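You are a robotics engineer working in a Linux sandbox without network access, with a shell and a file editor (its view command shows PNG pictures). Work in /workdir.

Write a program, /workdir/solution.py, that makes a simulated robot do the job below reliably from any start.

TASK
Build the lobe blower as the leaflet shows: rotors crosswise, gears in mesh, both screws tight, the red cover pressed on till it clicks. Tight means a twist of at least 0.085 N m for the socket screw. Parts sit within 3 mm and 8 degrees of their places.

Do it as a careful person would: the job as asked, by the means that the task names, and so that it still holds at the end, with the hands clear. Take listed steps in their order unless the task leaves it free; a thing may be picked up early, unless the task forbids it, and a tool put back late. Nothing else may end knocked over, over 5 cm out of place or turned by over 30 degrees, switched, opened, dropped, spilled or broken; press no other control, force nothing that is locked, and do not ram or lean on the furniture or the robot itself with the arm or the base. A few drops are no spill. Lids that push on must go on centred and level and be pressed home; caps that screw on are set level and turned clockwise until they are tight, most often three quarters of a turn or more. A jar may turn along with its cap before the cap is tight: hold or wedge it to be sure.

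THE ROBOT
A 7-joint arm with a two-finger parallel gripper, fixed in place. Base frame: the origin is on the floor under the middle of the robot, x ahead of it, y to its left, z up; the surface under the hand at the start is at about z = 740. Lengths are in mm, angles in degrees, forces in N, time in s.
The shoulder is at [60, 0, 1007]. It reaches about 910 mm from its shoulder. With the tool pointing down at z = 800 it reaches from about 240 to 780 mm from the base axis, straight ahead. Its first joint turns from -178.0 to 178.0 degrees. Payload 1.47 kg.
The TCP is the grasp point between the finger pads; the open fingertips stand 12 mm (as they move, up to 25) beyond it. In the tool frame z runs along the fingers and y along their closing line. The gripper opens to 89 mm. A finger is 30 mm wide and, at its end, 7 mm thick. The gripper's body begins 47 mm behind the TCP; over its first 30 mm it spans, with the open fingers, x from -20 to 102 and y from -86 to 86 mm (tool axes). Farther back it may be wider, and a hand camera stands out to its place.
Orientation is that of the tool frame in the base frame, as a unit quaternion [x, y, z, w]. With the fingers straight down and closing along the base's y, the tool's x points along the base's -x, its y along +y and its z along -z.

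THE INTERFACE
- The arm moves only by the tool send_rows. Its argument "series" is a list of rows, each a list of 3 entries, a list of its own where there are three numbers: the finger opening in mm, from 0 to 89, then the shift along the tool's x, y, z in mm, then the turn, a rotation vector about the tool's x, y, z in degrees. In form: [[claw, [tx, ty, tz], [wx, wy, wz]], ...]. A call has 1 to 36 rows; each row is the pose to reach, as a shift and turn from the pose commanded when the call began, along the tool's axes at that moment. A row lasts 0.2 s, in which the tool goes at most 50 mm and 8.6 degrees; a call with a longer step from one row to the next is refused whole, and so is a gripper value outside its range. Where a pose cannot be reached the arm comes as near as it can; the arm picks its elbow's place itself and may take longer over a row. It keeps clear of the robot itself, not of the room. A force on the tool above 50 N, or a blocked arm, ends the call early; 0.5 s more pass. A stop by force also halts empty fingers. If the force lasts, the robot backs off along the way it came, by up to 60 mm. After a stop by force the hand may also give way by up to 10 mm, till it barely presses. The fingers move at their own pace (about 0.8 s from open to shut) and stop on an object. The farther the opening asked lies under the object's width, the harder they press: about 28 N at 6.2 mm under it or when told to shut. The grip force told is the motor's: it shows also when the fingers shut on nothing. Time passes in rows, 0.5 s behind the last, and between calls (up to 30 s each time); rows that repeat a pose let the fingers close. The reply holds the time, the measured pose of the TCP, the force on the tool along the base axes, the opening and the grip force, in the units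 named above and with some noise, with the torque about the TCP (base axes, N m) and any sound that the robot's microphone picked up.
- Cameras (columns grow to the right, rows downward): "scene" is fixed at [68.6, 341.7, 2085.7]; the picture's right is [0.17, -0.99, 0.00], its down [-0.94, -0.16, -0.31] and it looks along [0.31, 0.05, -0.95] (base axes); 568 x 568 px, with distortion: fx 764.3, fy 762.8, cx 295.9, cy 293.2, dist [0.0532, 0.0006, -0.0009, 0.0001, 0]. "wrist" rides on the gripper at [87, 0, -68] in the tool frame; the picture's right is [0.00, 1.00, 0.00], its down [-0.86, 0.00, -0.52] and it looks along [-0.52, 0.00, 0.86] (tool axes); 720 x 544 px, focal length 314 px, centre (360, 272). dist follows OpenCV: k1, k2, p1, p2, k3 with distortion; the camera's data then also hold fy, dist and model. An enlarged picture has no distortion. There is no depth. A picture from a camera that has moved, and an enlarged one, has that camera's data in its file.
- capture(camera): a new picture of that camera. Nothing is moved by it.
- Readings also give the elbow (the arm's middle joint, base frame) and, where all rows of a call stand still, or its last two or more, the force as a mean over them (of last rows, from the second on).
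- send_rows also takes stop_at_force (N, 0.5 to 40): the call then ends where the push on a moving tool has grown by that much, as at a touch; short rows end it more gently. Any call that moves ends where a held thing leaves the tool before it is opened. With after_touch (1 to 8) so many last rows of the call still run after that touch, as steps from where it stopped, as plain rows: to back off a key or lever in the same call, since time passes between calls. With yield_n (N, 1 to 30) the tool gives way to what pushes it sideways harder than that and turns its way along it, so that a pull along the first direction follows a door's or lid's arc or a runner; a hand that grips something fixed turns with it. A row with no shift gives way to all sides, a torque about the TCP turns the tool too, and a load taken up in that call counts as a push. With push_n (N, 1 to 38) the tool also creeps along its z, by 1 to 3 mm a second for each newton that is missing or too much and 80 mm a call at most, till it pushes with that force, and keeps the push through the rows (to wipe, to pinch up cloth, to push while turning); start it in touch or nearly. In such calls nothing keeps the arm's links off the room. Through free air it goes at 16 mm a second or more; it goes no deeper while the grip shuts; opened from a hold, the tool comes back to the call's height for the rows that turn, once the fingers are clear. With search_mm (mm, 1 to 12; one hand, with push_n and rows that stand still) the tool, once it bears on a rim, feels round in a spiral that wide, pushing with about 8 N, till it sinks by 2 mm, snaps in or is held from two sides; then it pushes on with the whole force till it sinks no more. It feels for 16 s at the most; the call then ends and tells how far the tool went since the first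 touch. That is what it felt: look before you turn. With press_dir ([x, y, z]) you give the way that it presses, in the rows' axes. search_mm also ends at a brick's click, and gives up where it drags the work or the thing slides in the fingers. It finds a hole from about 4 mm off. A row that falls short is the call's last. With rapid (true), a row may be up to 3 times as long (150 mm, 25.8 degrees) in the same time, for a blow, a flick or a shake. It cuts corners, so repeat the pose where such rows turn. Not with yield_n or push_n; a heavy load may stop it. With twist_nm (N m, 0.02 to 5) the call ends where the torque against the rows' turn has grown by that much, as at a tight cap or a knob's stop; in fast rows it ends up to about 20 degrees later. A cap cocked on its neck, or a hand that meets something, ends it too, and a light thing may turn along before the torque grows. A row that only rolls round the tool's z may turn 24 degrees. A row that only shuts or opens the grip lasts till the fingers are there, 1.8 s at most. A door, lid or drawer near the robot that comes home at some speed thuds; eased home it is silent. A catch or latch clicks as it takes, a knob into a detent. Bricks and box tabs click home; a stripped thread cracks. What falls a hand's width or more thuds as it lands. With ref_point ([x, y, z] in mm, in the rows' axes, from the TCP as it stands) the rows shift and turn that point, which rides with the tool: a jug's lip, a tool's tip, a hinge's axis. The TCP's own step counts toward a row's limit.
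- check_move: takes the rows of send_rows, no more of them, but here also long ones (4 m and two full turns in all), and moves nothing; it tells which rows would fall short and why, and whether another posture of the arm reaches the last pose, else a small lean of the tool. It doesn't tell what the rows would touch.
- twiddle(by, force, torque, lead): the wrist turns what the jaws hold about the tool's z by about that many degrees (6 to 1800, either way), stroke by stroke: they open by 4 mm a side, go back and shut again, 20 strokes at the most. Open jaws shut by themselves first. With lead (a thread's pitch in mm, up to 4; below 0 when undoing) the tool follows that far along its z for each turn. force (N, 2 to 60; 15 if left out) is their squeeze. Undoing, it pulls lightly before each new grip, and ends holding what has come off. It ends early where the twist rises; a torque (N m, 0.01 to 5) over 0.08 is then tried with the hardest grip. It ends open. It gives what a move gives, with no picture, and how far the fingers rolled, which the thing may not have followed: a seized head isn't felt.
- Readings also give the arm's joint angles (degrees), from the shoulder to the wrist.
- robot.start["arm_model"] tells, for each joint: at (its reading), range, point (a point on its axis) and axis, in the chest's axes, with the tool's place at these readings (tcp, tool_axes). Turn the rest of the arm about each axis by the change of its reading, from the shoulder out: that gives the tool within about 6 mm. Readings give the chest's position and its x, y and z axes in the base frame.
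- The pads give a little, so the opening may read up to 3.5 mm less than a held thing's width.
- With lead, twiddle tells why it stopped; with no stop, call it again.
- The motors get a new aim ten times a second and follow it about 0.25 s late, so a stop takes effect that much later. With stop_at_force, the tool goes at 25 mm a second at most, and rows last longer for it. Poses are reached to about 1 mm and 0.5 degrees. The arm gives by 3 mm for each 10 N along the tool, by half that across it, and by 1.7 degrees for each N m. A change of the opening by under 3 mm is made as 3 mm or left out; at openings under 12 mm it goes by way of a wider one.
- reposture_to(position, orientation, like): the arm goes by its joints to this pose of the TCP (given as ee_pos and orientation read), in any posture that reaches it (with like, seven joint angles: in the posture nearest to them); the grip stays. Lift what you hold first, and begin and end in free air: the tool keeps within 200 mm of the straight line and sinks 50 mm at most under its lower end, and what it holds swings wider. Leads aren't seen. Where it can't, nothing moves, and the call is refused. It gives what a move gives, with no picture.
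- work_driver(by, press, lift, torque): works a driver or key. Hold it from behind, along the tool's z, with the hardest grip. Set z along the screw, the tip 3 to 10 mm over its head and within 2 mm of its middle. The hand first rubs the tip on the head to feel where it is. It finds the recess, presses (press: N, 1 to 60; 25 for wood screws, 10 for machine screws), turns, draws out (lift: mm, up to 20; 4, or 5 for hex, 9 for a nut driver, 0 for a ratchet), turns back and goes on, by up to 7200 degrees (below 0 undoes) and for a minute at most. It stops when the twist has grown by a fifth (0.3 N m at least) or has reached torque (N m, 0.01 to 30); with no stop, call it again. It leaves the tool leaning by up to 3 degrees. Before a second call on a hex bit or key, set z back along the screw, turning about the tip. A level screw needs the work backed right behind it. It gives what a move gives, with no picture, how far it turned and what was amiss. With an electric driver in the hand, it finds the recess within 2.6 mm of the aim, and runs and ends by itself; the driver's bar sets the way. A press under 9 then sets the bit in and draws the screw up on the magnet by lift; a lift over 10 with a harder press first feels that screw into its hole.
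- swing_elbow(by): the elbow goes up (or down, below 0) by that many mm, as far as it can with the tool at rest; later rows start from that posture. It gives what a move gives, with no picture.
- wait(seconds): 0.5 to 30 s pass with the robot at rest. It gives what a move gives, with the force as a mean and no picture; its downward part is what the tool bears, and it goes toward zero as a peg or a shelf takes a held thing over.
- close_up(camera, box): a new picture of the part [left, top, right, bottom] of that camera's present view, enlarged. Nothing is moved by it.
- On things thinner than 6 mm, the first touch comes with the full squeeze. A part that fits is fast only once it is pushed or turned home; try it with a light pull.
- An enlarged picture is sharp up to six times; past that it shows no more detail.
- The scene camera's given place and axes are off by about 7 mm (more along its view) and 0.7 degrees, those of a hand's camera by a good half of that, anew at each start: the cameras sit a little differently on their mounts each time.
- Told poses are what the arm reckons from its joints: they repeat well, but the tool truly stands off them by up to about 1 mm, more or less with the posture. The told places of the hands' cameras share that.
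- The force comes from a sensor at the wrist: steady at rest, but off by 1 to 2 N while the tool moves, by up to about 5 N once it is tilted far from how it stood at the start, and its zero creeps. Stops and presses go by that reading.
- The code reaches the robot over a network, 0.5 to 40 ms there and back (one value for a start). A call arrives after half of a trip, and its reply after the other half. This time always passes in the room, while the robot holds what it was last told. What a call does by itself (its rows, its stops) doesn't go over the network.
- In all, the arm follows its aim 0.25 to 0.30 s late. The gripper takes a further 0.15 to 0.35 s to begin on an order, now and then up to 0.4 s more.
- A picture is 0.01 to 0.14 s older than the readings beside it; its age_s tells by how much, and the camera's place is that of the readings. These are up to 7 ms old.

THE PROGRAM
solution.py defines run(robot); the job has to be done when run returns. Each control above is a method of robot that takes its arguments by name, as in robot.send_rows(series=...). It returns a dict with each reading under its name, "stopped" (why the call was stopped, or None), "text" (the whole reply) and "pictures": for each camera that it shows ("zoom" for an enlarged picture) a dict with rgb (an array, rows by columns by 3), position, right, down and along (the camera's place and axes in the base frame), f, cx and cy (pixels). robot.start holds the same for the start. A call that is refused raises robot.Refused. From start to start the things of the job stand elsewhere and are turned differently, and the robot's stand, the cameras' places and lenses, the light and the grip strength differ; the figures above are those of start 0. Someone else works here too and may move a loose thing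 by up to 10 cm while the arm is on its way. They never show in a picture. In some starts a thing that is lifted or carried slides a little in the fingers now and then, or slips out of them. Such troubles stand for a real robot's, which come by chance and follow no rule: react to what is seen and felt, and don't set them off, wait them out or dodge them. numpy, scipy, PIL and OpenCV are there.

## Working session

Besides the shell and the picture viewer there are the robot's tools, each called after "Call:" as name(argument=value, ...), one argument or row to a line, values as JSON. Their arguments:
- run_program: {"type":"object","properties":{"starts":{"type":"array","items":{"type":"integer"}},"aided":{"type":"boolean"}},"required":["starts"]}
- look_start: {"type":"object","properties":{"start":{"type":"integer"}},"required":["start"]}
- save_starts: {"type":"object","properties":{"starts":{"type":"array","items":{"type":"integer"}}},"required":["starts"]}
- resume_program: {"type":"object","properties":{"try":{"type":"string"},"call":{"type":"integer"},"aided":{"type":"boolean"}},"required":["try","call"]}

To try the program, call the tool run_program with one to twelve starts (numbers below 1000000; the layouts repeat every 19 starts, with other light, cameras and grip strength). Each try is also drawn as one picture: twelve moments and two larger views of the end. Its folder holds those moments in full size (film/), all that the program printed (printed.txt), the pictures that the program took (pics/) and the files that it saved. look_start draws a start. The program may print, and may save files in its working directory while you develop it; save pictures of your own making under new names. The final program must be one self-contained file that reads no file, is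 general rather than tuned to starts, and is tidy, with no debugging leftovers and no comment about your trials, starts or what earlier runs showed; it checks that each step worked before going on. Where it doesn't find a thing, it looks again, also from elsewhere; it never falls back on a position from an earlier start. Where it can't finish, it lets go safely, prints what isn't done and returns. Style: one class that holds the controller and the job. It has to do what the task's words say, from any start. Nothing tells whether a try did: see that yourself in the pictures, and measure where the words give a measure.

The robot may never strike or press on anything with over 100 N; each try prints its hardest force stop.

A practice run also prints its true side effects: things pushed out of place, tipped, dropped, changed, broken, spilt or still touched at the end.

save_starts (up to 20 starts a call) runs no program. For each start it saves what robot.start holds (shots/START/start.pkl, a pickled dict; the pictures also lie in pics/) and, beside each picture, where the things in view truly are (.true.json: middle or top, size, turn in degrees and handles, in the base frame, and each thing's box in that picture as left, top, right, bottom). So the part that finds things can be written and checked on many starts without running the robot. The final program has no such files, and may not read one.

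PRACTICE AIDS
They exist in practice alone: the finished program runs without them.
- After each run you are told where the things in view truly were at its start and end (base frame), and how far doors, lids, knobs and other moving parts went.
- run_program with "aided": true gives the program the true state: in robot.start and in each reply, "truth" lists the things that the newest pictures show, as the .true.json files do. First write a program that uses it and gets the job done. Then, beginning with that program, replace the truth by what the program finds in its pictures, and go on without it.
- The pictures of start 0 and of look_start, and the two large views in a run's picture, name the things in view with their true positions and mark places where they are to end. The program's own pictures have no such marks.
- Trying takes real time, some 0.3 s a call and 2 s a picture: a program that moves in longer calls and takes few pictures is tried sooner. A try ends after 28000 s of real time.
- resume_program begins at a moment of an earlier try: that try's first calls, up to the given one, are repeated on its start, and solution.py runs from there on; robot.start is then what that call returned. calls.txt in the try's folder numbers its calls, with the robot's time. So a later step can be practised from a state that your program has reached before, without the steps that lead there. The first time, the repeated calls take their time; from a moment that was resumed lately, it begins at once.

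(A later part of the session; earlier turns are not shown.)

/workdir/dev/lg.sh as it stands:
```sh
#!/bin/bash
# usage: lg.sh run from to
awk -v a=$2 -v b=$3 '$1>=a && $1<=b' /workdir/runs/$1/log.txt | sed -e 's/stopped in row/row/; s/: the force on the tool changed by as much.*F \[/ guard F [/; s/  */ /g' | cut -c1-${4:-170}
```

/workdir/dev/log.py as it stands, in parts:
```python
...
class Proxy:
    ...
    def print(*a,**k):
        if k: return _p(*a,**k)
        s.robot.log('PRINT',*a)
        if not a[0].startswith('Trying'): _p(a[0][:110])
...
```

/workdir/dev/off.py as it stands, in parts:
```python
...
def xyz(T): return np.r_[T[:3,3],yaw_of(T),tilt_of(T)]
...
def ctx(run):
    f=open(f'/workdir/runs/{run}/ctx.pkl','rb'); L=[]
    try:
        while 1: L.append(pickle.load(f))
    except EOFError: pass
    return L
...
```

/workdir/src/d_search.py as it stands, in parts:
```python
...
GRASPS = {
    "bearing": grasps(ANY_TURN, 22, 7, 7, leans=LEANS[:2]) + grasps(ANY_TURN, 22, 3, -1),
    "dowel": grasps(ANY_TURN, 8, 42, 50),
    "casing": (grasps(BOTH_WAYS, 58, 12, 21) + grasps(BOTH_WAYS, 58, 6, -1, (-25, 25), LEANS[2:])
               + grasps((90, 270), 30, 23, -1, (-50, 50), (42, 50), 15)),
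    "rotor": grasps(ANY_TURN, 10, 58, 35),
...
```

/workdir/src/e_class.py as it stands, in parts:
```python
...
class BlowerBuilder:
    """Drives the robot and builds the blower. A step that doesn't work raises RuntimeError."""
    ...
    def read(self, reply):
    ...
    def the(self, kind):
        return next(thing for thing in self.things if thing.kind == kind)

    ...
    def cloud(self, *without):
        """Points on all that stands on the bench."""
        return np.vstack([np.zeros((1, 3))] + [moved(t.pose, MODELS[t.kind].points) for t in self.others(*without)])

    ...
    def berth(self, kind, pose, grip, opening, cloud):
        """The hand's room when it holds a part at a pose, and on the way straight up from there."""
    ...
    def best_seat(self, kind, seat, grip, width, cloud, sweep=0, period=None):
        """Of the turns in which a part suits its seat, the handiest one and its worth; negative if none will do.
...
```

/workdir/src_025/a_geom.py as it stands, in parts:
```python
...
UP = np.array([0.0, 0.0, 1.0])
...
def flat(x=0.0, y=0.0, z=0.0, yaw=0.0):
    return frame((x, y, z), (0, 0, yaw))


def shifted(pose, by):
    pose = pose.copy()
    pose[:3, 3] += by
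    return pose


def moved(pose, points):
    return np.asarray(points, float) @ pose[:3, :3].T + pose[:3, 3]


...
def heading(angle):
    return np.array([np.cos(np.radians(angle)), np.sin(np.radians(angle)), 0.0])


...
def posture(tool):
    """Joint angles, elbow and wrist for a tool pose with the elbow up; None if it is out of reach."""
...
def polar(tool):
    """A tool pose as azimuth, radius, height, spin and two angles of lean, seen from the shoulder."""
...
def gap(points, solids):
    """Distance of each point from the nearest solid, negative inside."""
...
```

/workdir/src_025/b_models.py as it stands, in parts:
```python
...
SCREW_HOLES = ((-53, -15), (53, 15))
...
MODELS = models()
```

```bash
cd /workdir; dev/lg.sh 027_start32 45 58 170 | cut -c1-170; echo; dev/lg.sh 027_start32 1000 1510 170 | grep -v "roll\|torque grew"
```

```text
 47 72.6 calibrate [-4.13 2.12 7.71] [ 0.16 -0.04 0.27] base [652.81 333.97 739.77 -36.34 0. ]TRUE d=[ 0.2 0. -0.3] dyaw=0.3 tilt=0/0.0 z=[ 0. 25.] 
 47 72.6 survey 
 47 72.6 > install bearing
 47 72.6 choose_grasp bearing (22, 0, 0, 0) op 38 fits True tilt 0 pinch [ 0. 0. -6.] r 589 
 49 97.8 spot bearing True pic 18 [1.0, 0.99, 0.95] [508.95 382.37 739.66 0. 0. ] TRUE d=[ 0.1 -0.4 -0.2] dyaw=0.0 tilt=0/0.0 z=[ 0. 15.] 
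 53 105.9 RAISE grasp RuntimeError('the fingers missed the bearing')
 53 105.9 PRINT Trying again, as the fingers missed the bearing.
 53 105.9 > back_off 
 56 110.5 > install bearing
 56 110.5 choose_grasp bearing (22, 0, 15, 0) op 38 fits True tilt 0 pinch [ 0. 0. -6.] r 590 
 58 112.0 spot bearing False pic 19 [0.0] [508.95 382.37 739.66 0. 0. ] TRUE d=[46.1 22.6 -0.2] dyaw=0.0 tilt=0/0.0 z=[ 0. 15.] 
 58 112.0 > find bearing

 1004 1374.1 choose_grasp key (14, 0, 180, 28) op 30 fits True tilt 0 pinch [ 0. 0. -6.] r 768 
 1007 1382.0 spot key True pic 92 [0.82] [818.82 153.42 744.93 45.17 0.42] 
 1007 1382.0 choose_grasp key (14, 0, 180, 28) op 30 fits True tilt 0 pinch [ 0. 0. -6.] r 774 
 1010 1384.5 spot key True pic 93 [0.95] [812.89 147.58 744.75 45.09 2.64] 
 1010 1384.5 choose_grasp key (14, 0, 180, 28) op 30 fits True tilt 0 pinch [ 0. 0. -6.] r 767 
 1013 1387.2 spot key True pic 94 [0.95] [812.31 147.37 744.64 45.11 3.13] 
 1021 1396.7 measure_grip CLRT pic 95 [0.76, 0.72, 0.75] [-0.8 -0.2 0.6] [ 0.2 -1. 0.2] op 14.0 
 1021 1396.7 > park 
 1023 1398.6 measure_grip CLRT pic 96 [0.77, 0.79, 0.8] [-0. 0. 0.] [-0. -0. -0.] op 14.0 
 1025 1400.3 spot screw hole True pic 97 [1.0] [813.26 147.87 771.76 0. 0. ] 
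 1028 1404.6 measure_grip T pic 98 [0.79, 0.79, 0.8] [ 0. -0. 0.] [-0. 0. -0.] op 14.0 
 1045 1422.8 press z 25.7 short 0.2 F [-0.1 0.5 0.3]/3 op 14.0 
 1050 1429.3 press z 4.6 short 1.2 F [-0.1 0.9 5.8]/4 op 14.0 
 1055 1435.1 choose_grasp key (14, 0, 180, 35) op 30 fits True tilt 0 pinch [ 0. 0. -6.] r 768 
 1057 1436.7 spot key True pic 99 [0.84] [811.2 146.52 744.89 45.16 2.81] 
 1065 1446.2 measure_grip CLRT pic 100 [0.72, 0.57, 0.66] [-1.6 -0.1 1.3] [-0.1 -1.2 -0.7] op 14.0 
 1065 1446.2 > park 
 1067 1448.1 measure_grip CLRT pic 101 [0.66, 0.67, 0.64] [-0.1 -0. 0.1] [-0. -0.1 -0.1] op 14.0 
 1069 1449.8 spot screw hole True pic 102 [1.0] [813.19 147.83 771.75 -0. 0. ] 
 1072 1454.1 measure_grip T pic 103 [0.7, 0.68, 0.7] [-0. 0. -0.] [ 0.1 -0. 0.2] op 14.0 
 1087 1470.7 press z 25.8 short 0.3 F [0.5 0.3 0.2]/3 op 14.0 
 1092 1477.1 press z 5.1 short 1.4 F [-0.7 0.7 7.3]/4 op 14.0 
 1097 1483.0 choose_grasp key (14, 0, 0, -35) op 30 fits False tilt 0 pinch [ 0. 0. -6.] r 768 
 1100 1490.9 spot key True pic 104 [0.95] [816.26 148.9 744.59 44.62 0.39] 
 1100 1490.9 choose_grasp key (14, 0, 0, -35) op 30 fits False tilt 0 pinch [ 0. 0. -6.] r 771 
 1103 1493.2 spot key True pic 105 [0.93] [816.18 148.63 744.49 44.54 0.37] 
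 1114 1505.7 measure_grip CLRT pic 106 [0.77] [0. 0.4 0. ] [ 0.2 -0. -0.3] op 14.0 
 1114 1505.7 > park 
 1117 1507.5 measure_grip CLRT pic 107 [0.76] [0. 0.1 0. ] [ 0.1 -0. -0.1] op 14.0 
 1120 1509.7 spot screw hole False pic 108 [0.0] [816.18 148.63 771.77 0. 0. ] 
 1124 1514.8 measure_grip T pic 109 [0.87] [ 0. 0. -0.] [ 0. -0. -0.] op 14.0 
 1146 1538.4 press z 24.8 short -0.7 F [-0.1 0.3 0.2]/2 op 14.0 
 1150 1543.7 press z 5.0 short 1.8 F [-1.5 -0.3 5.1]/4 op 14.0 
 1155 1549.5 choose_grasp key (14, 0, 0, -28) op 30 fits False tilt 0 pinch [ 0. 0. -6.] r 771 
 1158 1552.3 spot key True pic 110 [0.92] [815.46 148.82 744.47 44.72 0.61] 
 1168 1563.8 measure_grip CLRT pic 111 [0.85] [-0.1 0.4 -0. ] [ 0.1 -0. -0.2] op 14.0 
 1168 1563.8 > park 
 1171 1565.6 measure_grip CLRT pic 112 [0.83] [-0. 0.1 -0. ] [ 0. -0. -0.1] op 14.0 
 1174 1568.0 spot screw hole False pic 113 [0.0] [815.46 148.82 771.77 0. 0. ] 
 1178 1573.2 measure_grip T pic 114 [0.65] [0. 0.1 0. ] [ 0. 0. -0.] op 14.0 
 1189 1584.0 press z 34.6 short 9.1 F [0.7 0.4 3.7]/2 op 14.0 
 1195 1590.3 press z 34.6 short 9.1 F [0.6 0. 3.4]/2 op 14.0 
 1203 1599.1 press z 34.5 short 9.1 F [-0.2 -0.3 3.9]/2 op 14.0 
 1220 1619.8 press z 25.3 short -0.2 F [ 0. 0.1 -0.4]/2 op 14.0 
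 1223 1624.0 press z 7.7 short 4.5 F [-0.1 0.2 5.3]/4 op 14.0 
 1228 1629.6 choose_grasp key (14, 0, 180, 28) op 30 fits True tilt 0 pinch [ 0. 0. -6.] r 770 
 1231 1637.3 spot key True pic 115 [0.96] [813.3 148.68 744.46 44.76 1.15] 
 1241 1648.7 measure_grip CLRT pic 116 [0.78, 0.76, 0.76] [-0.4 0.5 0.3] [-0.2 -0.5 -0.3] op 14.0 
 1241 1648.7 > park 
 1244 1651.3 measure_grip CLRT pic 117 [0.76, 0.73, 0.75] [0. 0. 0.] [-0. 0. -0.] op 14.0 
 1247 1653.7 spot screw hole True pic 118 [1.0] [813.44 148.11 771.75 -0. 0. ] 
 1251 1658.9 measure_grip T pic 119 [0.86, 0.88, 0.87] [-0. -0.1 0. ] [ 0. -0. 0.2] op 14.0 
 1268 1677.0 press z 25.0 short -0.5 F [-0.1 0.1 0.2]/3 op 14.0 
 1273 1683.4 press z 4.6 short 1.4 F [0.6 0.4 5.7]/4 op 14.0 
 1278 1689.2 choose_grasp key (14, 0, 180, 42) op 30 fits True tilt 0 pinch [ 0. 0. -6.] r 768 
 1280 1690.8 spot key True pic 120 [0.77] [813.15 147.95 744.89 45.92 1.37] 
 1288 1700.1 measure_grip CLRT pic 121 [0.75, 0.69, 0.7] [-0.1 0.8 0.2] [-0.1 -0.4 0.4] op 14.0 
 1288 1700.1 > park 
 1290 1701.9 measure_grip CLRT pic 122 [0.72, 0.65, 0.65] [ 0. -0. 0.] [-0. -0. -0.] op 14.0 
 1292 1703.6 spot screw hole False pic 123 [0.0] [813.15 147.95 771.77 0. 0. ] 
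 1295 1707.9 measure_grip T pic 124 [0.82, 0.83, 0.8] [ 0. -0.1 0. ] [-0. -0. -0.] op 14.0 
 1311 1726.2 press z 25.4 short -0.0 F [-0.6 -0.2 0.1]/3 op 14.0 
 1315 1731.7 press z 4.9 short 1.3 F [-0.3 1. 4.7]/4 op 14.0 
 1320 1737.5 choose_grasp key (14, 0, 0, -42) op 30 fits False tilt 0 pinch [ 0. 0. -6.] r 768 
 1323 1745.4 spot key True pic 125 [0.95] [812.89 147.36 744.65 45.44 1.79] 
 1332 1756.6 measure_grip CLRT pic 126 [0.89] [-0. 0.3 0. ] [ 0.1 0. -0.1] op 14.0 
 1332 1756.6 > park 
 1334 1757.6 measure_grip CLRT pic 127 [0.89] [-0. 0. 0.] [ 0.1 0. -0.1] op 14.0 
 1337 1761.8 spot screw hole False pic 128 [0.0] [812.89 147.36 771.77 0. 0. ] 
 1340 1766.0 measure_grip T pic 129 [0.86] [-0. 0. 0.] [ 0.1 0. -0.1] op 14.0 
 1357 1784.6 press z 24.8 short -0.6 F [ 0.1 -0.1 0. ]/2 op 14.0 
 1361 1789.9 press z 4.7 short 1.4 F [-1.2 -0.5 4.5]/4 op 14.0 
 1366 1795.8 choose_grasp key (14, 0, 0, -35) op 30 fits False tilt 0 pinch [ 0. 0. -6.] r 767 
 1368 1797.7 spot key True pic 130 [0.96] [813.96 149.08 744.48 44.19 0.53] 
 1378 1809.4 measure_grip CLRT pic 131 [0.86] [ 0. 0.4 -0. ] [ 0.2 -0. -0.2] op 14.0 
 1378 1809.4 RAISE fetch RuntimeError("the key couldn't be taken")
 1378 1809.4 PRINT Trying again, as the key couldn't be taken.
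 1378 1809.4 > back_off 
 1382 1812.3 measure_grip CLRT pic 132 [0.84] [ 0. 0. -0.] [ 0. -0. -0.1] op 14.0 
 1382 1812.3 > tighten key
 1382 1812.3 > park 
 1384 1813.3 measure_grip CLRT pic 133 [0.84] [ 0. 0. -0.] [ 0. -0. -0.1] op 14.0 
 1386 1814.9 spot screw hole False pic 134 [0.0] [813.96 149.08 771.77 0. 0. ] 
 1389 1819.2 measure_grip T pic 135 [0.78] [-0. 0. -0.] [ 0.1 -0. -0.1] op 14.0 
 1411 1842.6 press z 25.8 short 0.3 F [ 0.1 -0.4 0. ]/2 op 14.0 
 1416 1850.6 press z 4.7 short 1.5 F [ 0.8 -0.6 4.7]/4 op 14.0 
 1421 1857.3 choose_grasp key (14, 0, 0, -28) op 30 fits False tilt 0 pinch [ 0. 0. -6.] r 769 
 1423 1858.7 spot key True pic 136 [0.92] [815.37 147.43 744.36 44.48 0.6 ] 
 1427 1864.3 STOP send_rows row 6: the held thing left the tool; the commanded pose is now the measured one F [-1.0, 0.7, 0.2]
 1427 1864.3 RAISE read RuntimeError('the key slipped out of the fingers')
 1427 1864.3 PRINT Trying again, as the key slipped out of the fingers.
 1427 1864.3 > back_off 
 1430 1867.5 > tighten key
 1430 1867.5 > find key
 1446 1912.2 make_out 4 pic 142 [811. 143. 846.] 3:5.6(0.72) 3:5.6(0.72) 3:5.6(0.72)
 1446 1912.2 recognise_part key True [813.46 149.01 744.2 45.07 2.77] cpu 76
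 1446 1912.2 choose_grasp key (14, 0, 0, -21) op 30 fits False tilt 0 pinch [ 0. 0. -6.] r 768 
 1449 1945.9 spot key True pic 143 [0.35, 0.24, 0.86] [813.49 149.85 744.15 44.94 3.42] 
 1459 1957.5 measure_grip CLRT pic 144 [0.77] [0.1 0.2 0.1] [-0.1 0. 0.2] op 14.0 
 1459 1957.5 > park 
 1462 1959.3 measure_grip CLRT pic 145 [0.77] [0. 0. 0.] [-0. 0. 0.] op 14.0 
 1464 1961.8 spot screw hole False pic 146 [0.0] [813.49 149.85 771.77 0. 0. ] 
 1467 1966.1 measure_grip T pic 147 [0.77] [ 0. -0. 0.] [ 0. 0. -0.] op 14.0 
 1487 1987.8 press z 25.6 short 0.1 F [ 0.1 -0.6 -0.2]/2 op 14.0 
 1492 1994.4 press z 4.0 short 1.2 F [ 0. -0.3 5.6]/4 op 14.0 
 1497 2000.0 choose_grasp key (14, 0, 0, -21) op 30 fits False tilt 0 pinch [ 0. 0. -6.] r 768 
 1499 2001.6 spot key True pic 148 [0.89] [813.98 148.61 743.99 15.02 1.06] 
 1505 2009.9 STOP send_rows row 5: the held thing left the tool; the commanded pose is now the measured one F [-0.9, 0.9, -0.1]
 1505 2009.9 RAISE read RuntimeError('the key slipped out of the fingers')
 1505 2009.9 PRINT Trying again, as the key slipped out of the fingers.
 1505 2009.9 > back_off 
 1508 2013.1 > review 
 1508 2013.1 > find cover
```

```bash
cd /workdir; grep -A3 "draw_near" runs/027_start32/log.txt | cut -c1-170; dev/lg.sh 027_start32 990 1004 170; dev/lg.sh 027_start32 1508 2100 150 | grep -v "measure_grip\|> find\|spot [bcg]"; cat dev/off.py
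```

```text
  508  697.9    > draw_near 
  514  706.8    standing casing -0.3 pic 61 [0.94, 0.94] TRUE d=[ 1.3  0.9 -0.4] dyaw=0.4 tilt=0/0.0 z=[25. 62.] 
  514  706.8  > install rotor
  514  706.8    choose_grasp rotor (10, 0, 195, 0) op 26 fits True tilt 0 pinch [ 0.  0. -6.] r 583 
 994 1361.8 press z 24.4 short -1.1 F [ 0.5 -0.2 0. ]/2 op 14.0 
 999 1368.3 press z 5.0 short 1.6 F [ 0.4 -0.2 5.2]/4 op 14.0 
 1004 1374.1 choose_grasp key (14, 0, 180, 28) op 30 fits True tilt 0 pinch [ 0. 0. -6.] r 768 
 1508 2013.1 > review 
 1523 2031.0 > tighten key
 1539 2069.2 make_out 4 pic 159 [644. 64. 751.] 180:9.9(0.70) 180:9.9(0.70) 180:9.9(0.69)
 1539 2069.2 recognise_part key True [643.25 62.57 854.31 19.42 179.93] cpu 48
 1539 2069.2 choose_grasp key (5.5, (0, 0, 50), -60) op 21.5 fits False tilt 90 pinch [ 7. 0. -8.] r 587 cpu 11
 1548 2118.6 > park 
 1559 2140.1 press z 18.9 short 1.2 F [-2. -1. 6.7]/4 op 5.2 
 1582 2187.8 make_out 4 pic 169 [384. 339. 746.] 90:10.6(0.71) 90:10.6(0.71) 90:9.0(0.71)
 1582 2187.8 recognise_part key True [372.78 442.39 746.08 5.28 89.67] cpu 49
 1582 2187.8 choose_grasp key (72, (0, 0, 105.5), -20) op 88 fits False tilt 0 pinch [ 7. -0. -3.42] r 542 
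 1590 2233.3 > park 
 1595 2240.7 spot screw hole True pic 172 [1.0] [812.88 148.19 771.76 -0. 0. ] 
 1616 2264.5 press z 24.6 short -0.8 F [ 0.3 -0.1 0.1]/2 op 72.0 
 1620 2270.0 press z 4.6 short 2.0 F [ 0. -0.2 6. ]/4 op 72.0 
 1625 2275.8 choose_grasp key (14, 0, 180, 35) op 30 fits True tilt 0 pinch [ 0. 0. -6.] r 767 
 1628 2282.6 spot key True pic 174 [0.74] [813.26 148.55 744.47 44.92 0.14] 
 1637 2292.8 > park 
 1643 2298.2 spot screw hole True pic 177 [1.0] [813.04 148.34 771.76 -0. 0. ] 
 1662 2319.7 press z 25.4 short -0.1 F [0.3 0. 0.4]/3 op 14.0 
 1666 2325.2 press z 4.8 short 1.6 F [ 1. -0.1 4.3]/4 op 14.0 
 1671 2331.0 choose_grasp key (14, 0, 180, 28) op 30 fits True tilt 0 pinch [ 0. 0. -6.] r 768 
 1673 2332.9 spot key True pic 179 [0.87] [816.97 151.85 744.75 45.42 0.86] 
 1673 2332.9 choose_grasp key (14, 0, 180, 28) op 30 fits True tilt 0 pinch [ 0. 0. -6.] r 772 
 1675 2334.6 spot key True pic 180 [0.93] [812.69 148.02 744.59 45.3 2.92] 
 1675 2334.6 choose_grasp key (14, 0, 180, 28) op 30 fits True tilt 0 pinch [ 0. 0. -6.] r 767 
 1677 2336.2 spot key True pic 181 [0.95] [812.95 148.21 744.59 45.31 2.74] 
 1685 2345.8 > park 
 1689 2349.3 spot screw hole True pic 184 [1.0] [813.35 148.3 771.76 0. 0. ] 
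 1709 2371.7 press z 25.5 short 0.0 F [ 0.3 0. -0.5]/3 op 14.0 
 1713 2377.2 press z 4.7 short 1.4 F [-1.6 -0.5 5.3]/4 op 14.0 
 1718 2383.0 choose_grasp key (14, 0, 180, 50) op 30 fits True tilt 0 pinch [ 0. 0. -6.] r 768 
 1721 2385.8 spot key True pic 186 [0.75] [812.05 146.89 745.14 45.31 1.74] 
 1732 2399.3 > park 
 1738 2404.3 spot screw hole False pic 189 [0.0] [812.05 146.89 771.77 0. 0. ] 
 1754 2422.8 press z 31.8 short 6.3 F [-0.1 -0.7 3.1]/3 op 14.0 
 1760 2429.3 press z 31.7 short 6.2 F [0.5 0.1 3.8]/3 op 14.0 
 1766 2435.8 press z 31.8 short 6.3 F [-1. -0.5 4.1]/3 op 14.0 
 1789 2461.1 press z 31.7 short 6.2 F [-0.8 0. 4.3]/3 op 14.0 
 1796 2468.7 press z 31.7 short 6.2 F [ 0.4 -0.4 3.6]/3 op 14.0 
 1805 2478.6 press z 31.7 short 6.2 F [0.9 0.1 3.9]/3 op 14.0 
 1813 2487.4 press z 31.8 short 6.3 F [-0.3 -0.2 3.1]/3 op 14.0 
 1821 2496.1 press z 31.7 short 6.2 F [-0.5 0. 5. ]/3 op 14.0 
 1845 2522.2 press z 31.7 short 6.2 F [-0.7 0.1 3.8]/3 op 14.0 
 1856 2534.2 press z 25.5 short 0.1 F [-0.5 0.4 -0.2]/3 op 14.0 
 1861 2540.6 press z 4.5 short 0.7 F [-0.1 -0.6 6.1]/4 op 14.0 
 1866 2546.2 choose_grasp key (14, 0, 180, 42) op 30 fits True tilt 0 pinch [ 0. 0. -6.] r 766 
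 1869 2549.0 spot key True pic 195 [0.83] [811.15 145.6 745.31 45.93 1.75] 
 1878 2559.4 > park 
 1882 2562.9 spot screw hole True pic 198 [1.0] [813. 147.9 771.77 -0. 0. ] 
 1901 2584.6 press z 25.4 short -0.1 F [-0.2 -0.1 -0.1]/3 op 14.0 
 1906 2591.1 press z 5.3 short 1.3 F [0. 0.6 5.6]/4 op 14.0 
 1911 2597.1 choose_grasp key (14, 0, 0, -50) op 30 fits False tilt 0 pinch [ 0. 0. -6.] r 767 
 1914 2605.6 spot key True pic 200 [0.91] [812.03 148.92 745.1 46.36 1.86] 
 1923 2617.8 HEARD ['heard: thud']
 1923 2617.8 STOP send_rows row 5: the held thing left the tool; the commanded pose is now the measured one F [-0.7, 0.8, 0.3]
 1923 2617.8 RAISE read RuntimeError('the key slipped out of the fingers')
 1923 2617.8 PRINT Trying again, as the key slipped out of the fingers.
 1923 2617.8 > back_off 
 1924 2619.1 HEARD ['heard: thud, thud, thud, thud']
 1926 2620.9 > tighten key
 1933 2630.2 recognise_part key False [713.54 49.13 739.77 0. 0. ] 
 1949 2651.0 recognise_part key False [713.54 49.13 739.77 0. 0. ] cpu 5
 1971 2719.5 make_out 2 pic 217 [1013. -46. 799.] 174:0.8(0.55) 19:0.7(0.53) 0:-0.4(0.00)
 1977 2741.1 make_out 2 pic 219 [1038. -34. 782.] 2:1.4(0.82) 178:0.8(0.57) 87:-0.2(0.36)
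 1982 2759.8 make_out 2 pic 221 [ 912. -104. 831.] 180:-2.2(0.13) 31:-3.2(0.08) 87:-3.7(0.17)
 1992 2783.4 make_out 4 pic 225 [580. 164. 749.] 0:-5.3(0.10) 88:-6.0(0.08) 1:-6.5(0.03)
 1992 2783.4 recognise_part key False [713.54 49.13 739.77 0. 0. ] cpu 102
 1992 2783.4 RAISE find RuntimeError('the key is nowhere to be seen')
 1992 2783.4 PRINT Trying again, as the key is nowhere to be seen.
 1992 2783.4 > back_off 
 1995 2816.2 > tighten key
 2003 2826.8 recognise_part key False [713.54 49.13 739.77 0. 0. ] 
 2027 2868.3 make_out 4 pic 237 [582. 177. 749.] 1:-5.8(0.13) 0:-6.0(0.06) 5:-6.4(0.07)
 2037 2909.7 make_out 4 pic 241 [532. 218. 843.] 0:-7.4(0.06) 70:-8.5(0.04) 0:-8.6(0.02)
 2037 2909.7 recognise_part key False [713.54 49.13 739.77 0. 0. ] cpu 87
 2056 2981.0 make_out 2 pic 248 [907. -58. 846.] 39:-2.6(0.22) 0:-2.7(0.11) 39:-3.7(0.15)
 2060 3001.9 RAISE travel KeyError('time cap')
 2060 3001.9 PRINT CRASH n travel
 2060 3001.9 END cpu 545 pics 249
"""offline helpers"""
import sys,glob,json,time,pickle,os
for _f in ('a_geom','b_models','c_vision','d_search'):
    if os.path.exists(f'/workdir/src/{_f}.py'): exec(compile(open(f'/workdir/src/{_f}.py').read(),_f,'exec'))
np.set_printoptions(precision=2,suppress=True,linewidth=200)
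NAMES={'blower base plate':'base','rotor casing':'casing','head plate':'head plate','sealed bearing':'bearing','dowel pin':'dowel','lobe rotor':'rotor','timing gear':'gear','socket screw':'screw','gear cover':'cover'}
def truth_things(L):
    return [(NAMES[t['name']],flat(t['centre'][0],t['centre'][1],t['foot_top_z'][0],t['yaw'])) for t in L if t['name'] in NAMES]
def pic_tool(d,off=0):
    C=np.eye(4); u,_,vt=np.linalg.svd(np.array([d['right'],d['down'],d['along']]).T); C[:3,:3]=u@vt; C[:3,3]=np.array(d['position'])-off
    return C@inv(EYE)
def load(f,off=0,opening=89):
    d=json.load(open(f[:-4]+'.json')); d['rgb']=cv2.imread(f)[...,::-1]; T=pic_tool(d,off)
    return make_view(d,T,[(T,hand(opening)[:10])])
def rgb_of(v): return np.clip(np.exp(v.log)-20,0,255).astype(np.uint8)
def draw(v,eye,kind,pose,im=None,crop=0,reach=.7):
    im=rgb_of(v).copy() if im is None else im; t=trace(v,eye,kind,pose,reach)
    if t:
        uv=project(v,inv(pose)@v.tool@eye,t.points); ok=(abs(misses(t,eye,pose))<.4)&(t.weights>.4)
        for p,o in zip(uv,ok): cv2.circle(im,tuple(np.round(p*16).astype(int)),24,(0,255,0) if o else (255,0,255),-1,cv2.LINE_AA,4)
    if crop:
        uv=project(v,inv(pose)@v.tool@eye,corners(MODELS[kind].solids).reshape(-1,3)); c=(uv.min(0)+uv.max(0))/2; h=min(np.ptp(uv,axis=0).max()*.55+4,400)
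        k=crop/(2*h); im=cv2.warpAffine(im,np.array([[k,0,crop/2-k*c[0]],[0,k,crop/2-k*c[1]]]),(crop,crop),flags=cv2.INTER_AREA)
    return im
def sheet(ims,cols,fn='/workdir/pics/m.png'):
    h=max(i.shape[0] for i in ims);w=max(i.shape[1] for i in ims); W=np.zeros((h*((len(ims)+cols-1)//cols),w*cols,3),np.uint8)
    for j,i in enumerate(ims): W[j//cols*h:j//cols*h+i.shape[0],j%cols*w:j%cols*w+i.shape[1]]=i
    cv2.imwrite(fn,W[...,::-1])
def label(im,t): return cv2.putText(im,t,(3,13),0,.45,(255,255,0),1,cv2.LINE_AA)
def xyz(T): return np.r_[T[:3,3],yaw_of(T),tilt_of(T)]
def layout(i):
    T={}
    for f in glob.glob(f'/workdir/shots/{i}/pics/*.true.json'):
        d=json.load(open(f)); d=d if isinstance(d,list) else d['things']
        for t in d: T[(t['name'],tuple(t['centre']))]=t
    return truth_things(T.values())
def ctx(run):
    f=open(f'/workdir/runs/{run}/ctx.pkl','rb'); L=[]
    try:
        while 1: L.append(pickle.load(f))
    except EOFError: pass
    return L
def picfile(run,k):
    L=[f for f in sorted(glob.glob(f'/workdir/runs/{run}/pics/*.png'),key=lambda f:int(f.split('/')[-1].split('_')[0])) if not f.split('/')[-1].startswith('000')]
    return L[k-1]
def view_of(run,c,k=None,hide=True):
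    st=c['state'][0]; d=json.load(open(picfile(run,k or c['pic'])[:-4]+'.json')); d['rgb']=cv2.imread(picfile(run,k or c['pic']))[...,::-1]
    T=shifted(pic_tool(d),np.median(st['eye_offsets'],axis=0))
    return make_view(d,T,[(T,hand(round(min(c['opening']+1,89)))[:10])])
def drops(kind=None):
    out=[]
    for run in sorted(os.path.basename(f) for f in glob.glob('/workdir/runs/023_*')):
        f=open(f'/workdir/runs/{run}/drops.pkl','rb'); pickle.load(f)
        try:
            while 1:
                d=pickle.load(f); d['run']=run
                if kind is None or d['kind'] in kind: out.append(d)
        except EOFError: pass
    return out
```

```bash
cd /workdir; cat > /tmp/t.py <<'EOF'
exec(open('dev/off.py').read())
exec(compile(''.join(open(f).read() for f in sorted(glob.glob('src/[e-g]_*.py'))),'cls','exec'))
C=ctx('027_start32')
for c in C:
    if c['pic'] in (60,61): 
        st=c['state'][0]; print(c['name'],c['call'],xyz(st['base'].pose),[polar(st['base'].pose@flat(*h))[1] for h in SCREW_HOLES])
c=[c for c in C if c['pic']==60][0]; st=c['state'][0]
for way in (0,20,30,42):
    az=polar(st['base'].pose@flat(*SCREW_HOLES[1]))[0]
    P=shifted(st['base'].pose,-way*heading(az))
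    print(way,[(t.kind,round(gap(moved(inv(P)@t.pose,MODELS[t.kind].points),MODELS['base'].solids).min())) for t in st['things'] if t.seat is None and norm(t.pose[:2,3]-P[:2,3])<220])
c=[c for c in C if c['pic']==92][0]; b=BlowerBuilder.__new__(BlowerBuilder); b.__dict__.update(c['state'][0]); b.reply={'opening':30}
key=b.the('key'); socks=[b.base.pose@shifted(p.seat,56*UP) for p in b.things if p.kind=='screw']; cloud=b.cloud(key)
print([polar(s)[1] for s in socks])
for g in GRASPS['key']:
    tool=key.pose@inv(g.grip)
    print(g.name,g.fits,bool(posture(tool)),round(b.berth('key',key.pose,g.grip,30,cloud),1),[round(b.best_seat('key',s,g.grip,14,cloud,76)[0],1) for s in socks])
EOF
python3 /tmp/t.py
```

```text
measure_grip 486 [652.95 333.98 739.93 -36.39   0.02] [np.float64(646.499617190954), np.float64(717.2068495224971)]
standing 514 [624.65 320.08 739.93 -36.39   0.02] [np.float64(615.2153705234946), np.float64(685.6775964280356)]
0 [('base', -10), ('screw rack', 26), ('screw', 52), ('screw', 92), ('casing', 67), ('gear', 99)]
20 [('base', -12), ('screw rack', 34), ('screw', 61), ('screw', 101), ('casing', 67), ('gear', 86)]
30 [('base', -12), ('screw rack', 39), ('screw', 66), ('screw', 106), ('casing', 67), ('gear', 81)]
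42 [('base', -12), ('screw rack', 44), ('screw', 71), ('screw', 112), ('casing', 67), ('head plate', 93), ('gear', 75)]
[np.float64(617.1439957356205), np.float64(687.9211478163644)]
(14, 0, 0, -50) False True 30.0 [np.float64(5.1), -1.0]
(14, 0, 0, -42) False True 30.0 [np.float64(5.9), -1.0]
(14, 0, 0, -35) False True 30.0 [np.float64(6.8), np.float64(7.0)]
(14, 0, 0, -28) False True 30.0 [np.float64(7.3), np.float64(7.4)]
(14, 0, 0, -21) False True -99.0 [np.float64(7.7), np.float64(7.8)]
(14, 0, 0, -14) False False -99.0 [np.float64(8.0), np.float64(8.1)]
(14, 0, 0, -7) True False -99.0 [np.float64(8.2), np.float64(8.3)]
(14, 0, 0, 0) True False -99.0 [np.float64(8.4), -1.0]
(14, 0, 0, 7) True False -99.0 [np.float64(8.4), -1.0]
(14, 0, 0, 14) True False -99.0 [np.float64(8.3), -1.0]
(14, 0, 0, 21) True False -99.0 [np.float64(7.3), -1.0]
(14, 0, 0, 28) True False -99.0 [np.float64(6.9), -1.0]
(14, 0, 0, 35) True False -99.0 [np.float64(6.5), -1.0]
(14, 0, 0, 42) True False -99.0 [np.float64(5.7), -1.0]
(14, 0, 0, 50) True False -99.0 [np.float64(5.3), -1.0]
(14, 0, 180, -50) False False -99.0 [np.float64(5.1), -1.0]
(14, 0, 180, -42) False False -99.0 [np.float64(5.9), -1.0]
(14, 0, 180, -35) False False -99.0 [np.float64(6.8), np.float64(7.0)]
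(14, 0, 180, -28) False False -99.0 [np.float64(7.3), np.float64(7.4)]
(14, 0, 180, -21) False False -99.0 [np.float64(7.7), np.float64(7.8)]
(14, 0, 180, -14) False False -99.0 [np.float64(8.0), np.float64(8.1)]
(14, 0, 180, -7) True False -99.0 [np.float64(8.2), np.float64(8.3)]
(14, 0, 180, 0) True False -99.0 [np.float64(8.4), -1.0]
(14, 0, 180, 7) True False -99.0 [np.float64(8.4), -1.0]
(14, 0, 180, 14) True False -99.0 [np.float64(8.3), -1.0]
(14, 0, 180, 21) True True -99.0 [np.float64(7.3), -1.0]
(14, 0, 180, 28) True True 30.0 [np.float64(6.9), -1.0]
(14, 0, 180, 35) True True 30.0 [np.float64(6.5), -1.0]
(14, 0, 180, 42) True True 30.0 [np.float64(5.7), -1.0]
(14, 0, 180, 50) True True 30.0 [np.float64(5.3), -1.0]
```

```bash
cd /workdir; cat dev/gv.py | head -30; python3 dev/gv.py 027_start32:111,106,114,95,110,94 && echo ok
```

```text
import sys; A=sys.argv[1:]
exec(open('dev/off.py').read())
ims=[]
for a in A:
    run,ks=a.split(':'); C=ctx(run)
    for k in map(int,ks.split(',')):
        c=next(c for c in C if c['pic']==k and c['name']!='find'); st=c['state'][0]; v=view_of(run,c)
        if c['name']=='measure_grip': kind,pose=st['held'].kind,v.tool@c['grip']
        else: kind,pose=c['state'][1][0].kind,c['state'][1][0].pose
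        ims.append(label(draw(v,st['eye'],kind,pose,crop=480),'%s %d'%(run,k)))
sheet(ims,min(len(ims),4)); print('ok')
ok
ok
```

View /workdir/pics/m.png

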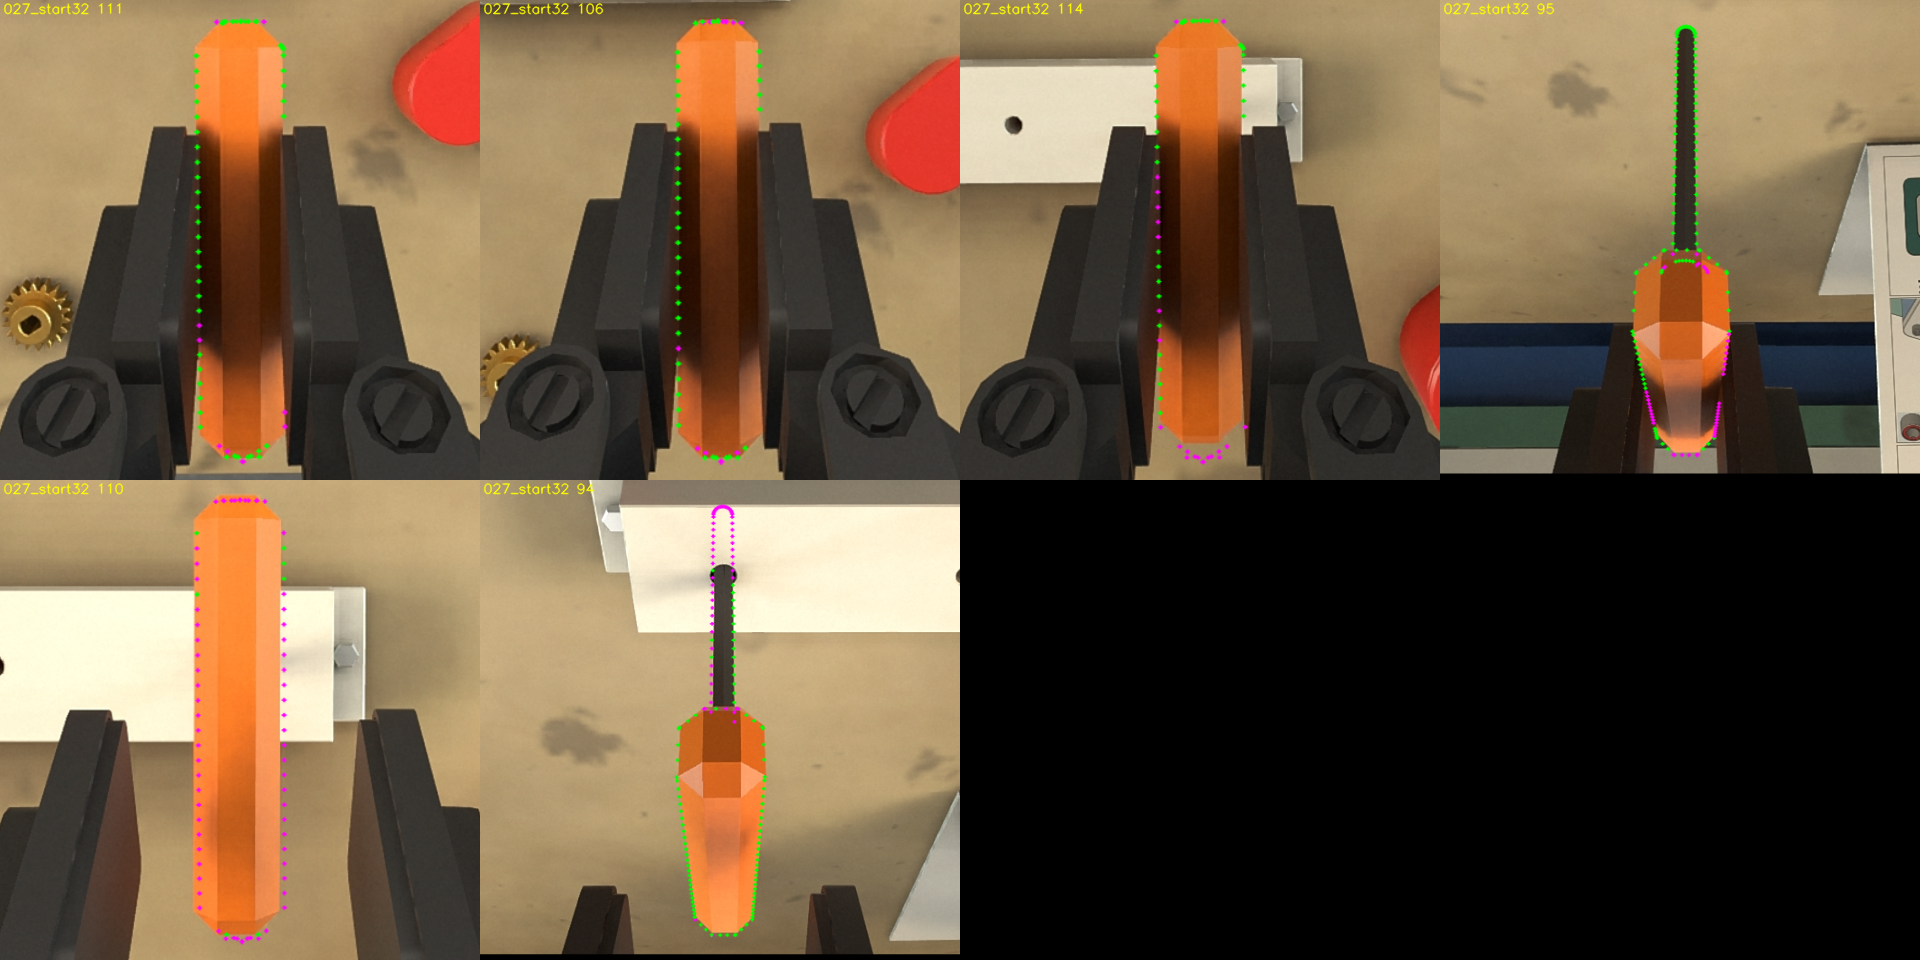

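```bash
cd /workdir; dev/lg.sh 027_start35 980 1036 150; dev/lg.sh 027_start35 1190 1360 150;  dev/lg.sh 027_start34 1050 1062 170; grep -n "tighten" runs/027_start36/log.txt
```

```text
 981 1324.8 measure_grip T pic 80 [0.93, 0.93, 0.92] [-0. -0. 0.] [-0. -0. 0.] op 22.1 TRUE d=[-0.4 0.1 0. ] dyaw=0.0 tilt=0/0.2 z=[112. 127.] 
 989 1333.6 press z 99.4 short -0.1 F [ 0.1 0.2 -0.3]/6 op 22.1 
 996 1341.8 press z 81.0 short -0.5 F [ 0.2 0.3 -0.3]/6 op 22.1 
 1002 1348.8 press z 74.3 short -1.2 F [ 0.4 0. 10.9]/12 op 22.1 
 1007 1354.7 > press_home bearing
 1027 1377.1 press z 86.9 short -0.6 F [ 0. -0.4 13.4]/44 op 13.2 
 1030 1380.6 press z 86.6 short 2.1 F [-0.2 -0.1 20.2]/19 op 13.2 
 1032 1382.4 STOP send_rows row 3: the force on the tool passed its limit at 50 N (the readings are from after the stop); the c F [0.0, 0.1, 1.0]
 1034 1385.2 > install bearing
 1034 1385.2 choose_grasp bearing (22, 0, 30, -14) op 38 fits False tilt 0 pinch [ 0. 0. -6.] r 747 
 1036 1388.4 spot bearing True pic 81 [0.91] [731.7 327.98 740.11 -0. 0. ] TRUE d=[ 0.3 0. -0.6] dyaw=0.0 tilt=0/0.0 z=[ 0. 15.] 
 1190 1577.1 press z 89.3 short -0.2 F [ 0.6 -0.2 0.2]/5 op 19.3 
 1194 1581.7 press z 87.0 short 1.4 F [1.2 0.2 7.1]/7 op 19.3 
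 1200 1587.0 standing gear -0.9 pic 94 [0.86, 0.87] TRUE d=[ 0.8 -0.5 -0.7] dyaw=-0.3 tilt=0/0.0 z=[ 87. 104.] 
 1200 1587.0 > install gear
 1200 1587.0 choose_grasp gear (20, 0, 90, 0) op 36 fits True tilt 0 pinch [ 0. 0. -6.] r 648 
 1203 1592.7 spot gear True pic 95 [0.86] [ 455.09 -515.51 740.12 -32.77 0. ] TRUE d=[-0.1 -0.5 -0.6] dyaw=-20.2 tilt=0/0.0 z=[ 0. 17.] 
 1203 1592.7 choose_grasp gear (20, 0, 270, 0) op 36 fits True tilt 0 pinch [ 0. 0. -6.] r 650 
 1206 1596.0 spot gear True pic 96 [0.94] [ 455.1 -515.42 740.13 127.23 0. ] TRUE d=[-0.1 -0.6 -0.6] dyaw=-0.2 tilt=0/0.0 z=[ 0. 17.] 
 1206 1596.0 choose_grasp gear (20, 0, 90, 0) op 36 fits True tilt 0 pinch [ 0. 0. -6.] r 649 
 1210 1600.5 spot gear True pic 97 [0.92] [ 455.37 -515.41 740.13 127.24 0. ] TRUE d=[-0.4 -0.6 -0.6] dyaw=-0.2 tilt=0/0.0 z=[ 0. 17.] 
 1220 1615.7 measure_grip CLRT pic 98 [0.85, 0.68, 0.73] [0. 0.1 0. ] [-0. 0. 0.1] op 19.9 TRUE d=[-0.5 -0.5 0.5] dyaw=-0.5 tilt=0/0.5 z=[106. 123.] 
 1223 1623.3 spot base True pic 99 [0.94] [ 460.74 0.65 740.33 -106.71 0.04] TRUE d=[ 0.3 -0.6 -0.8] dyaw=-0.3 tilt=0/0.0 z=[ 0. 25.] 
 1228 1627.4 measure_grip T pic 100 [0.79, 0.82, 0.82] [ 0.1 -0. 0.1] [0. 0. 0.] op 19.9 TRUE d=[0.3 0. 0.1] dyaw=-0.3 tilt=0/0.2 z=[113. 130.] 
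 1240 1640.8 press z 97.1 short -0.4 F [0.3 0.1 0.3]/5 op 19.9 
 1249 1650.9 press z 87.5 short -2.0 F [ 0. -0.1 0. ]/5 op 19.9 
 1253 1655.5 press z 86.8 short 1.1 F [0.5 0.1 8.6]/7 op 19.9 
 1259 1661.1 standing gear -0.1 pic 101 [0.72, 0.75] TRUE d=[-0.2 -0.3 -0.8] dyaw=-0.3 tilt=0/0.0 z=[ 87. 104.] 
 1259 1661.1 > install cover
 1259 1661.1 choose_grasp cover (46, 0, 180, 0) op 62 fits True tilt 0 pinch [ 0. 0. -6.] r 603 
 1262 1667.9 spot cover True pic 102 [0.99] [ 385.45 -508.55 740.26 94.35 0. ] TRUE d=[-0.4 -0.4 -0.3] dyaw=-0.4 tilt=0/0.0 z=[ 0. 38.] 
 1272 1682.6 measure_grip CLRT pic 103 [0.7, 0.69, 0.71] [-0.2 -0.1 -0. ] [ 0.2 -0.6 -0.1] op 46.5 TRUE d=[-0.5 0.5 0. ] dyaw=-0.3 tilt=0/0.9 z=[105. 
 1274 1688.0 spot base True pic 104 [0.9] [ 461.41 0.42 740.39 -106.77 0.04] TRUE d=[-0.4 -0.4 -0.9] dyaw=-0.2 tilt=0/0.0 z=[ 0. 25.] 
 1278 1691.5 measure_grip T pic 105 [0.88, 0.94, 0.94] [0.6 0.1 0. ] [-0.1 0.9 -0.5] op 46.5 TRUE d=[ 0.1 -1.1 -0.1] dyaw=-0.7 tilt=1/0.9 z=[110. 150.
 1288 1702.4 press z 97.4 short -2.1 F [-0.3 -0.1 0.1]/6 op 46.5 
 1303 1719.5 press z 79.7 short 3.2 F [-0.2 -0.8 6.1]/6 op 46.5 
 1308 1724.8 press z 79.8 short 3.3 F [-0.7 0.9 6.9]/6 op 46.5 
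 1314 1731.3 press z 79.7 short 3.2 F [-0.8 1.2 8.6]/6 op 46.5 
 1320 1737.9 press z 79.8 short 3.3 F [ 0.4 -1.8 8.3]/6 op 46.5 
 1327 1745.5 press z 79.8 short 3.3 F [-1.9 -1.4 8.1]/6 op 46.5 
 1333 1752.0 press z 79.6 short 3.1 F [-2.3 -0.1 6.6]/6 op 46.5 
 1340 1759.7 press z 75.4 short -1.1 F [ 2.5 -1.2 1.6]/6 op 46.5 
 1345 1765.5 HEARD ['heard: snap']
 1346 1766.6 press z 71.9 short 1.2 F [ 0.7 -1.1 15.6]/15 op 46.5 
 1352 1772.6 standing cover -0.7 pic 106 [1.0, 1.0] TRUE d=[-0.4 -0.4 -0.4] dyaw=-0.2 tilt=0/0.0 z=[ 72. 110.] 
 1352 1772.6 PRINT The blower is built.
 1352 1772.6 > withdraw 
 1352 1772.6 > back_off 
 1356 1777.1 END cpu 79 pics 106
 1051 1433.1 spot gear True pic 82 [0.9] [ 302.61 -241.29 739.8 68.83 0. ] TRUE d=[-0.6 -0.7 -0.3] dyaw=-0.8 tilt=0/0.0 z=[ 0. 17.] 
 1051 1433.1 choose_grasp gear (20, 0, 240, 0) op 36 fits True tilt 0 pinch [ 0. 0. -6.] r 342 
 1053 1436.0 spot gear True pic 83 [0.94] [ 302.49 -241.32 739.88 68.74 0. ] TRUE d=[-0.5 -0.7 -0.4] dyaw=-0.7 tilt=0/0.0 z=[ 0. 17.] 
 1056 1444.0 RAISE grasp RuntimeError('the fingers missed the gear')
 1056 1444.0 PRINT Trying again, as the fingers missed the gear.
 1056 1444.0 > back_off 
 1059 1448.7 > install gear
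 1059 1448.7 choose_grasp gear (20, 0, 225, 0) op 36 fits True tilt 0 pinch [ 0. 0. -6.] r 342 
 1061 1450.1 spot gear False pic 84 [0.0] [ 302.49 -241.32 739.88 68.74 0. ] TRUE d=[ 10.5 -62.7 -0.4] dyaw=-0.7 tilt=0/0.0 z=[ 0. 17.] 
 1061 1450.1 > find gear
163:  807 1139.8  > tighten key
222:  916 1293.4  > tighten key
```

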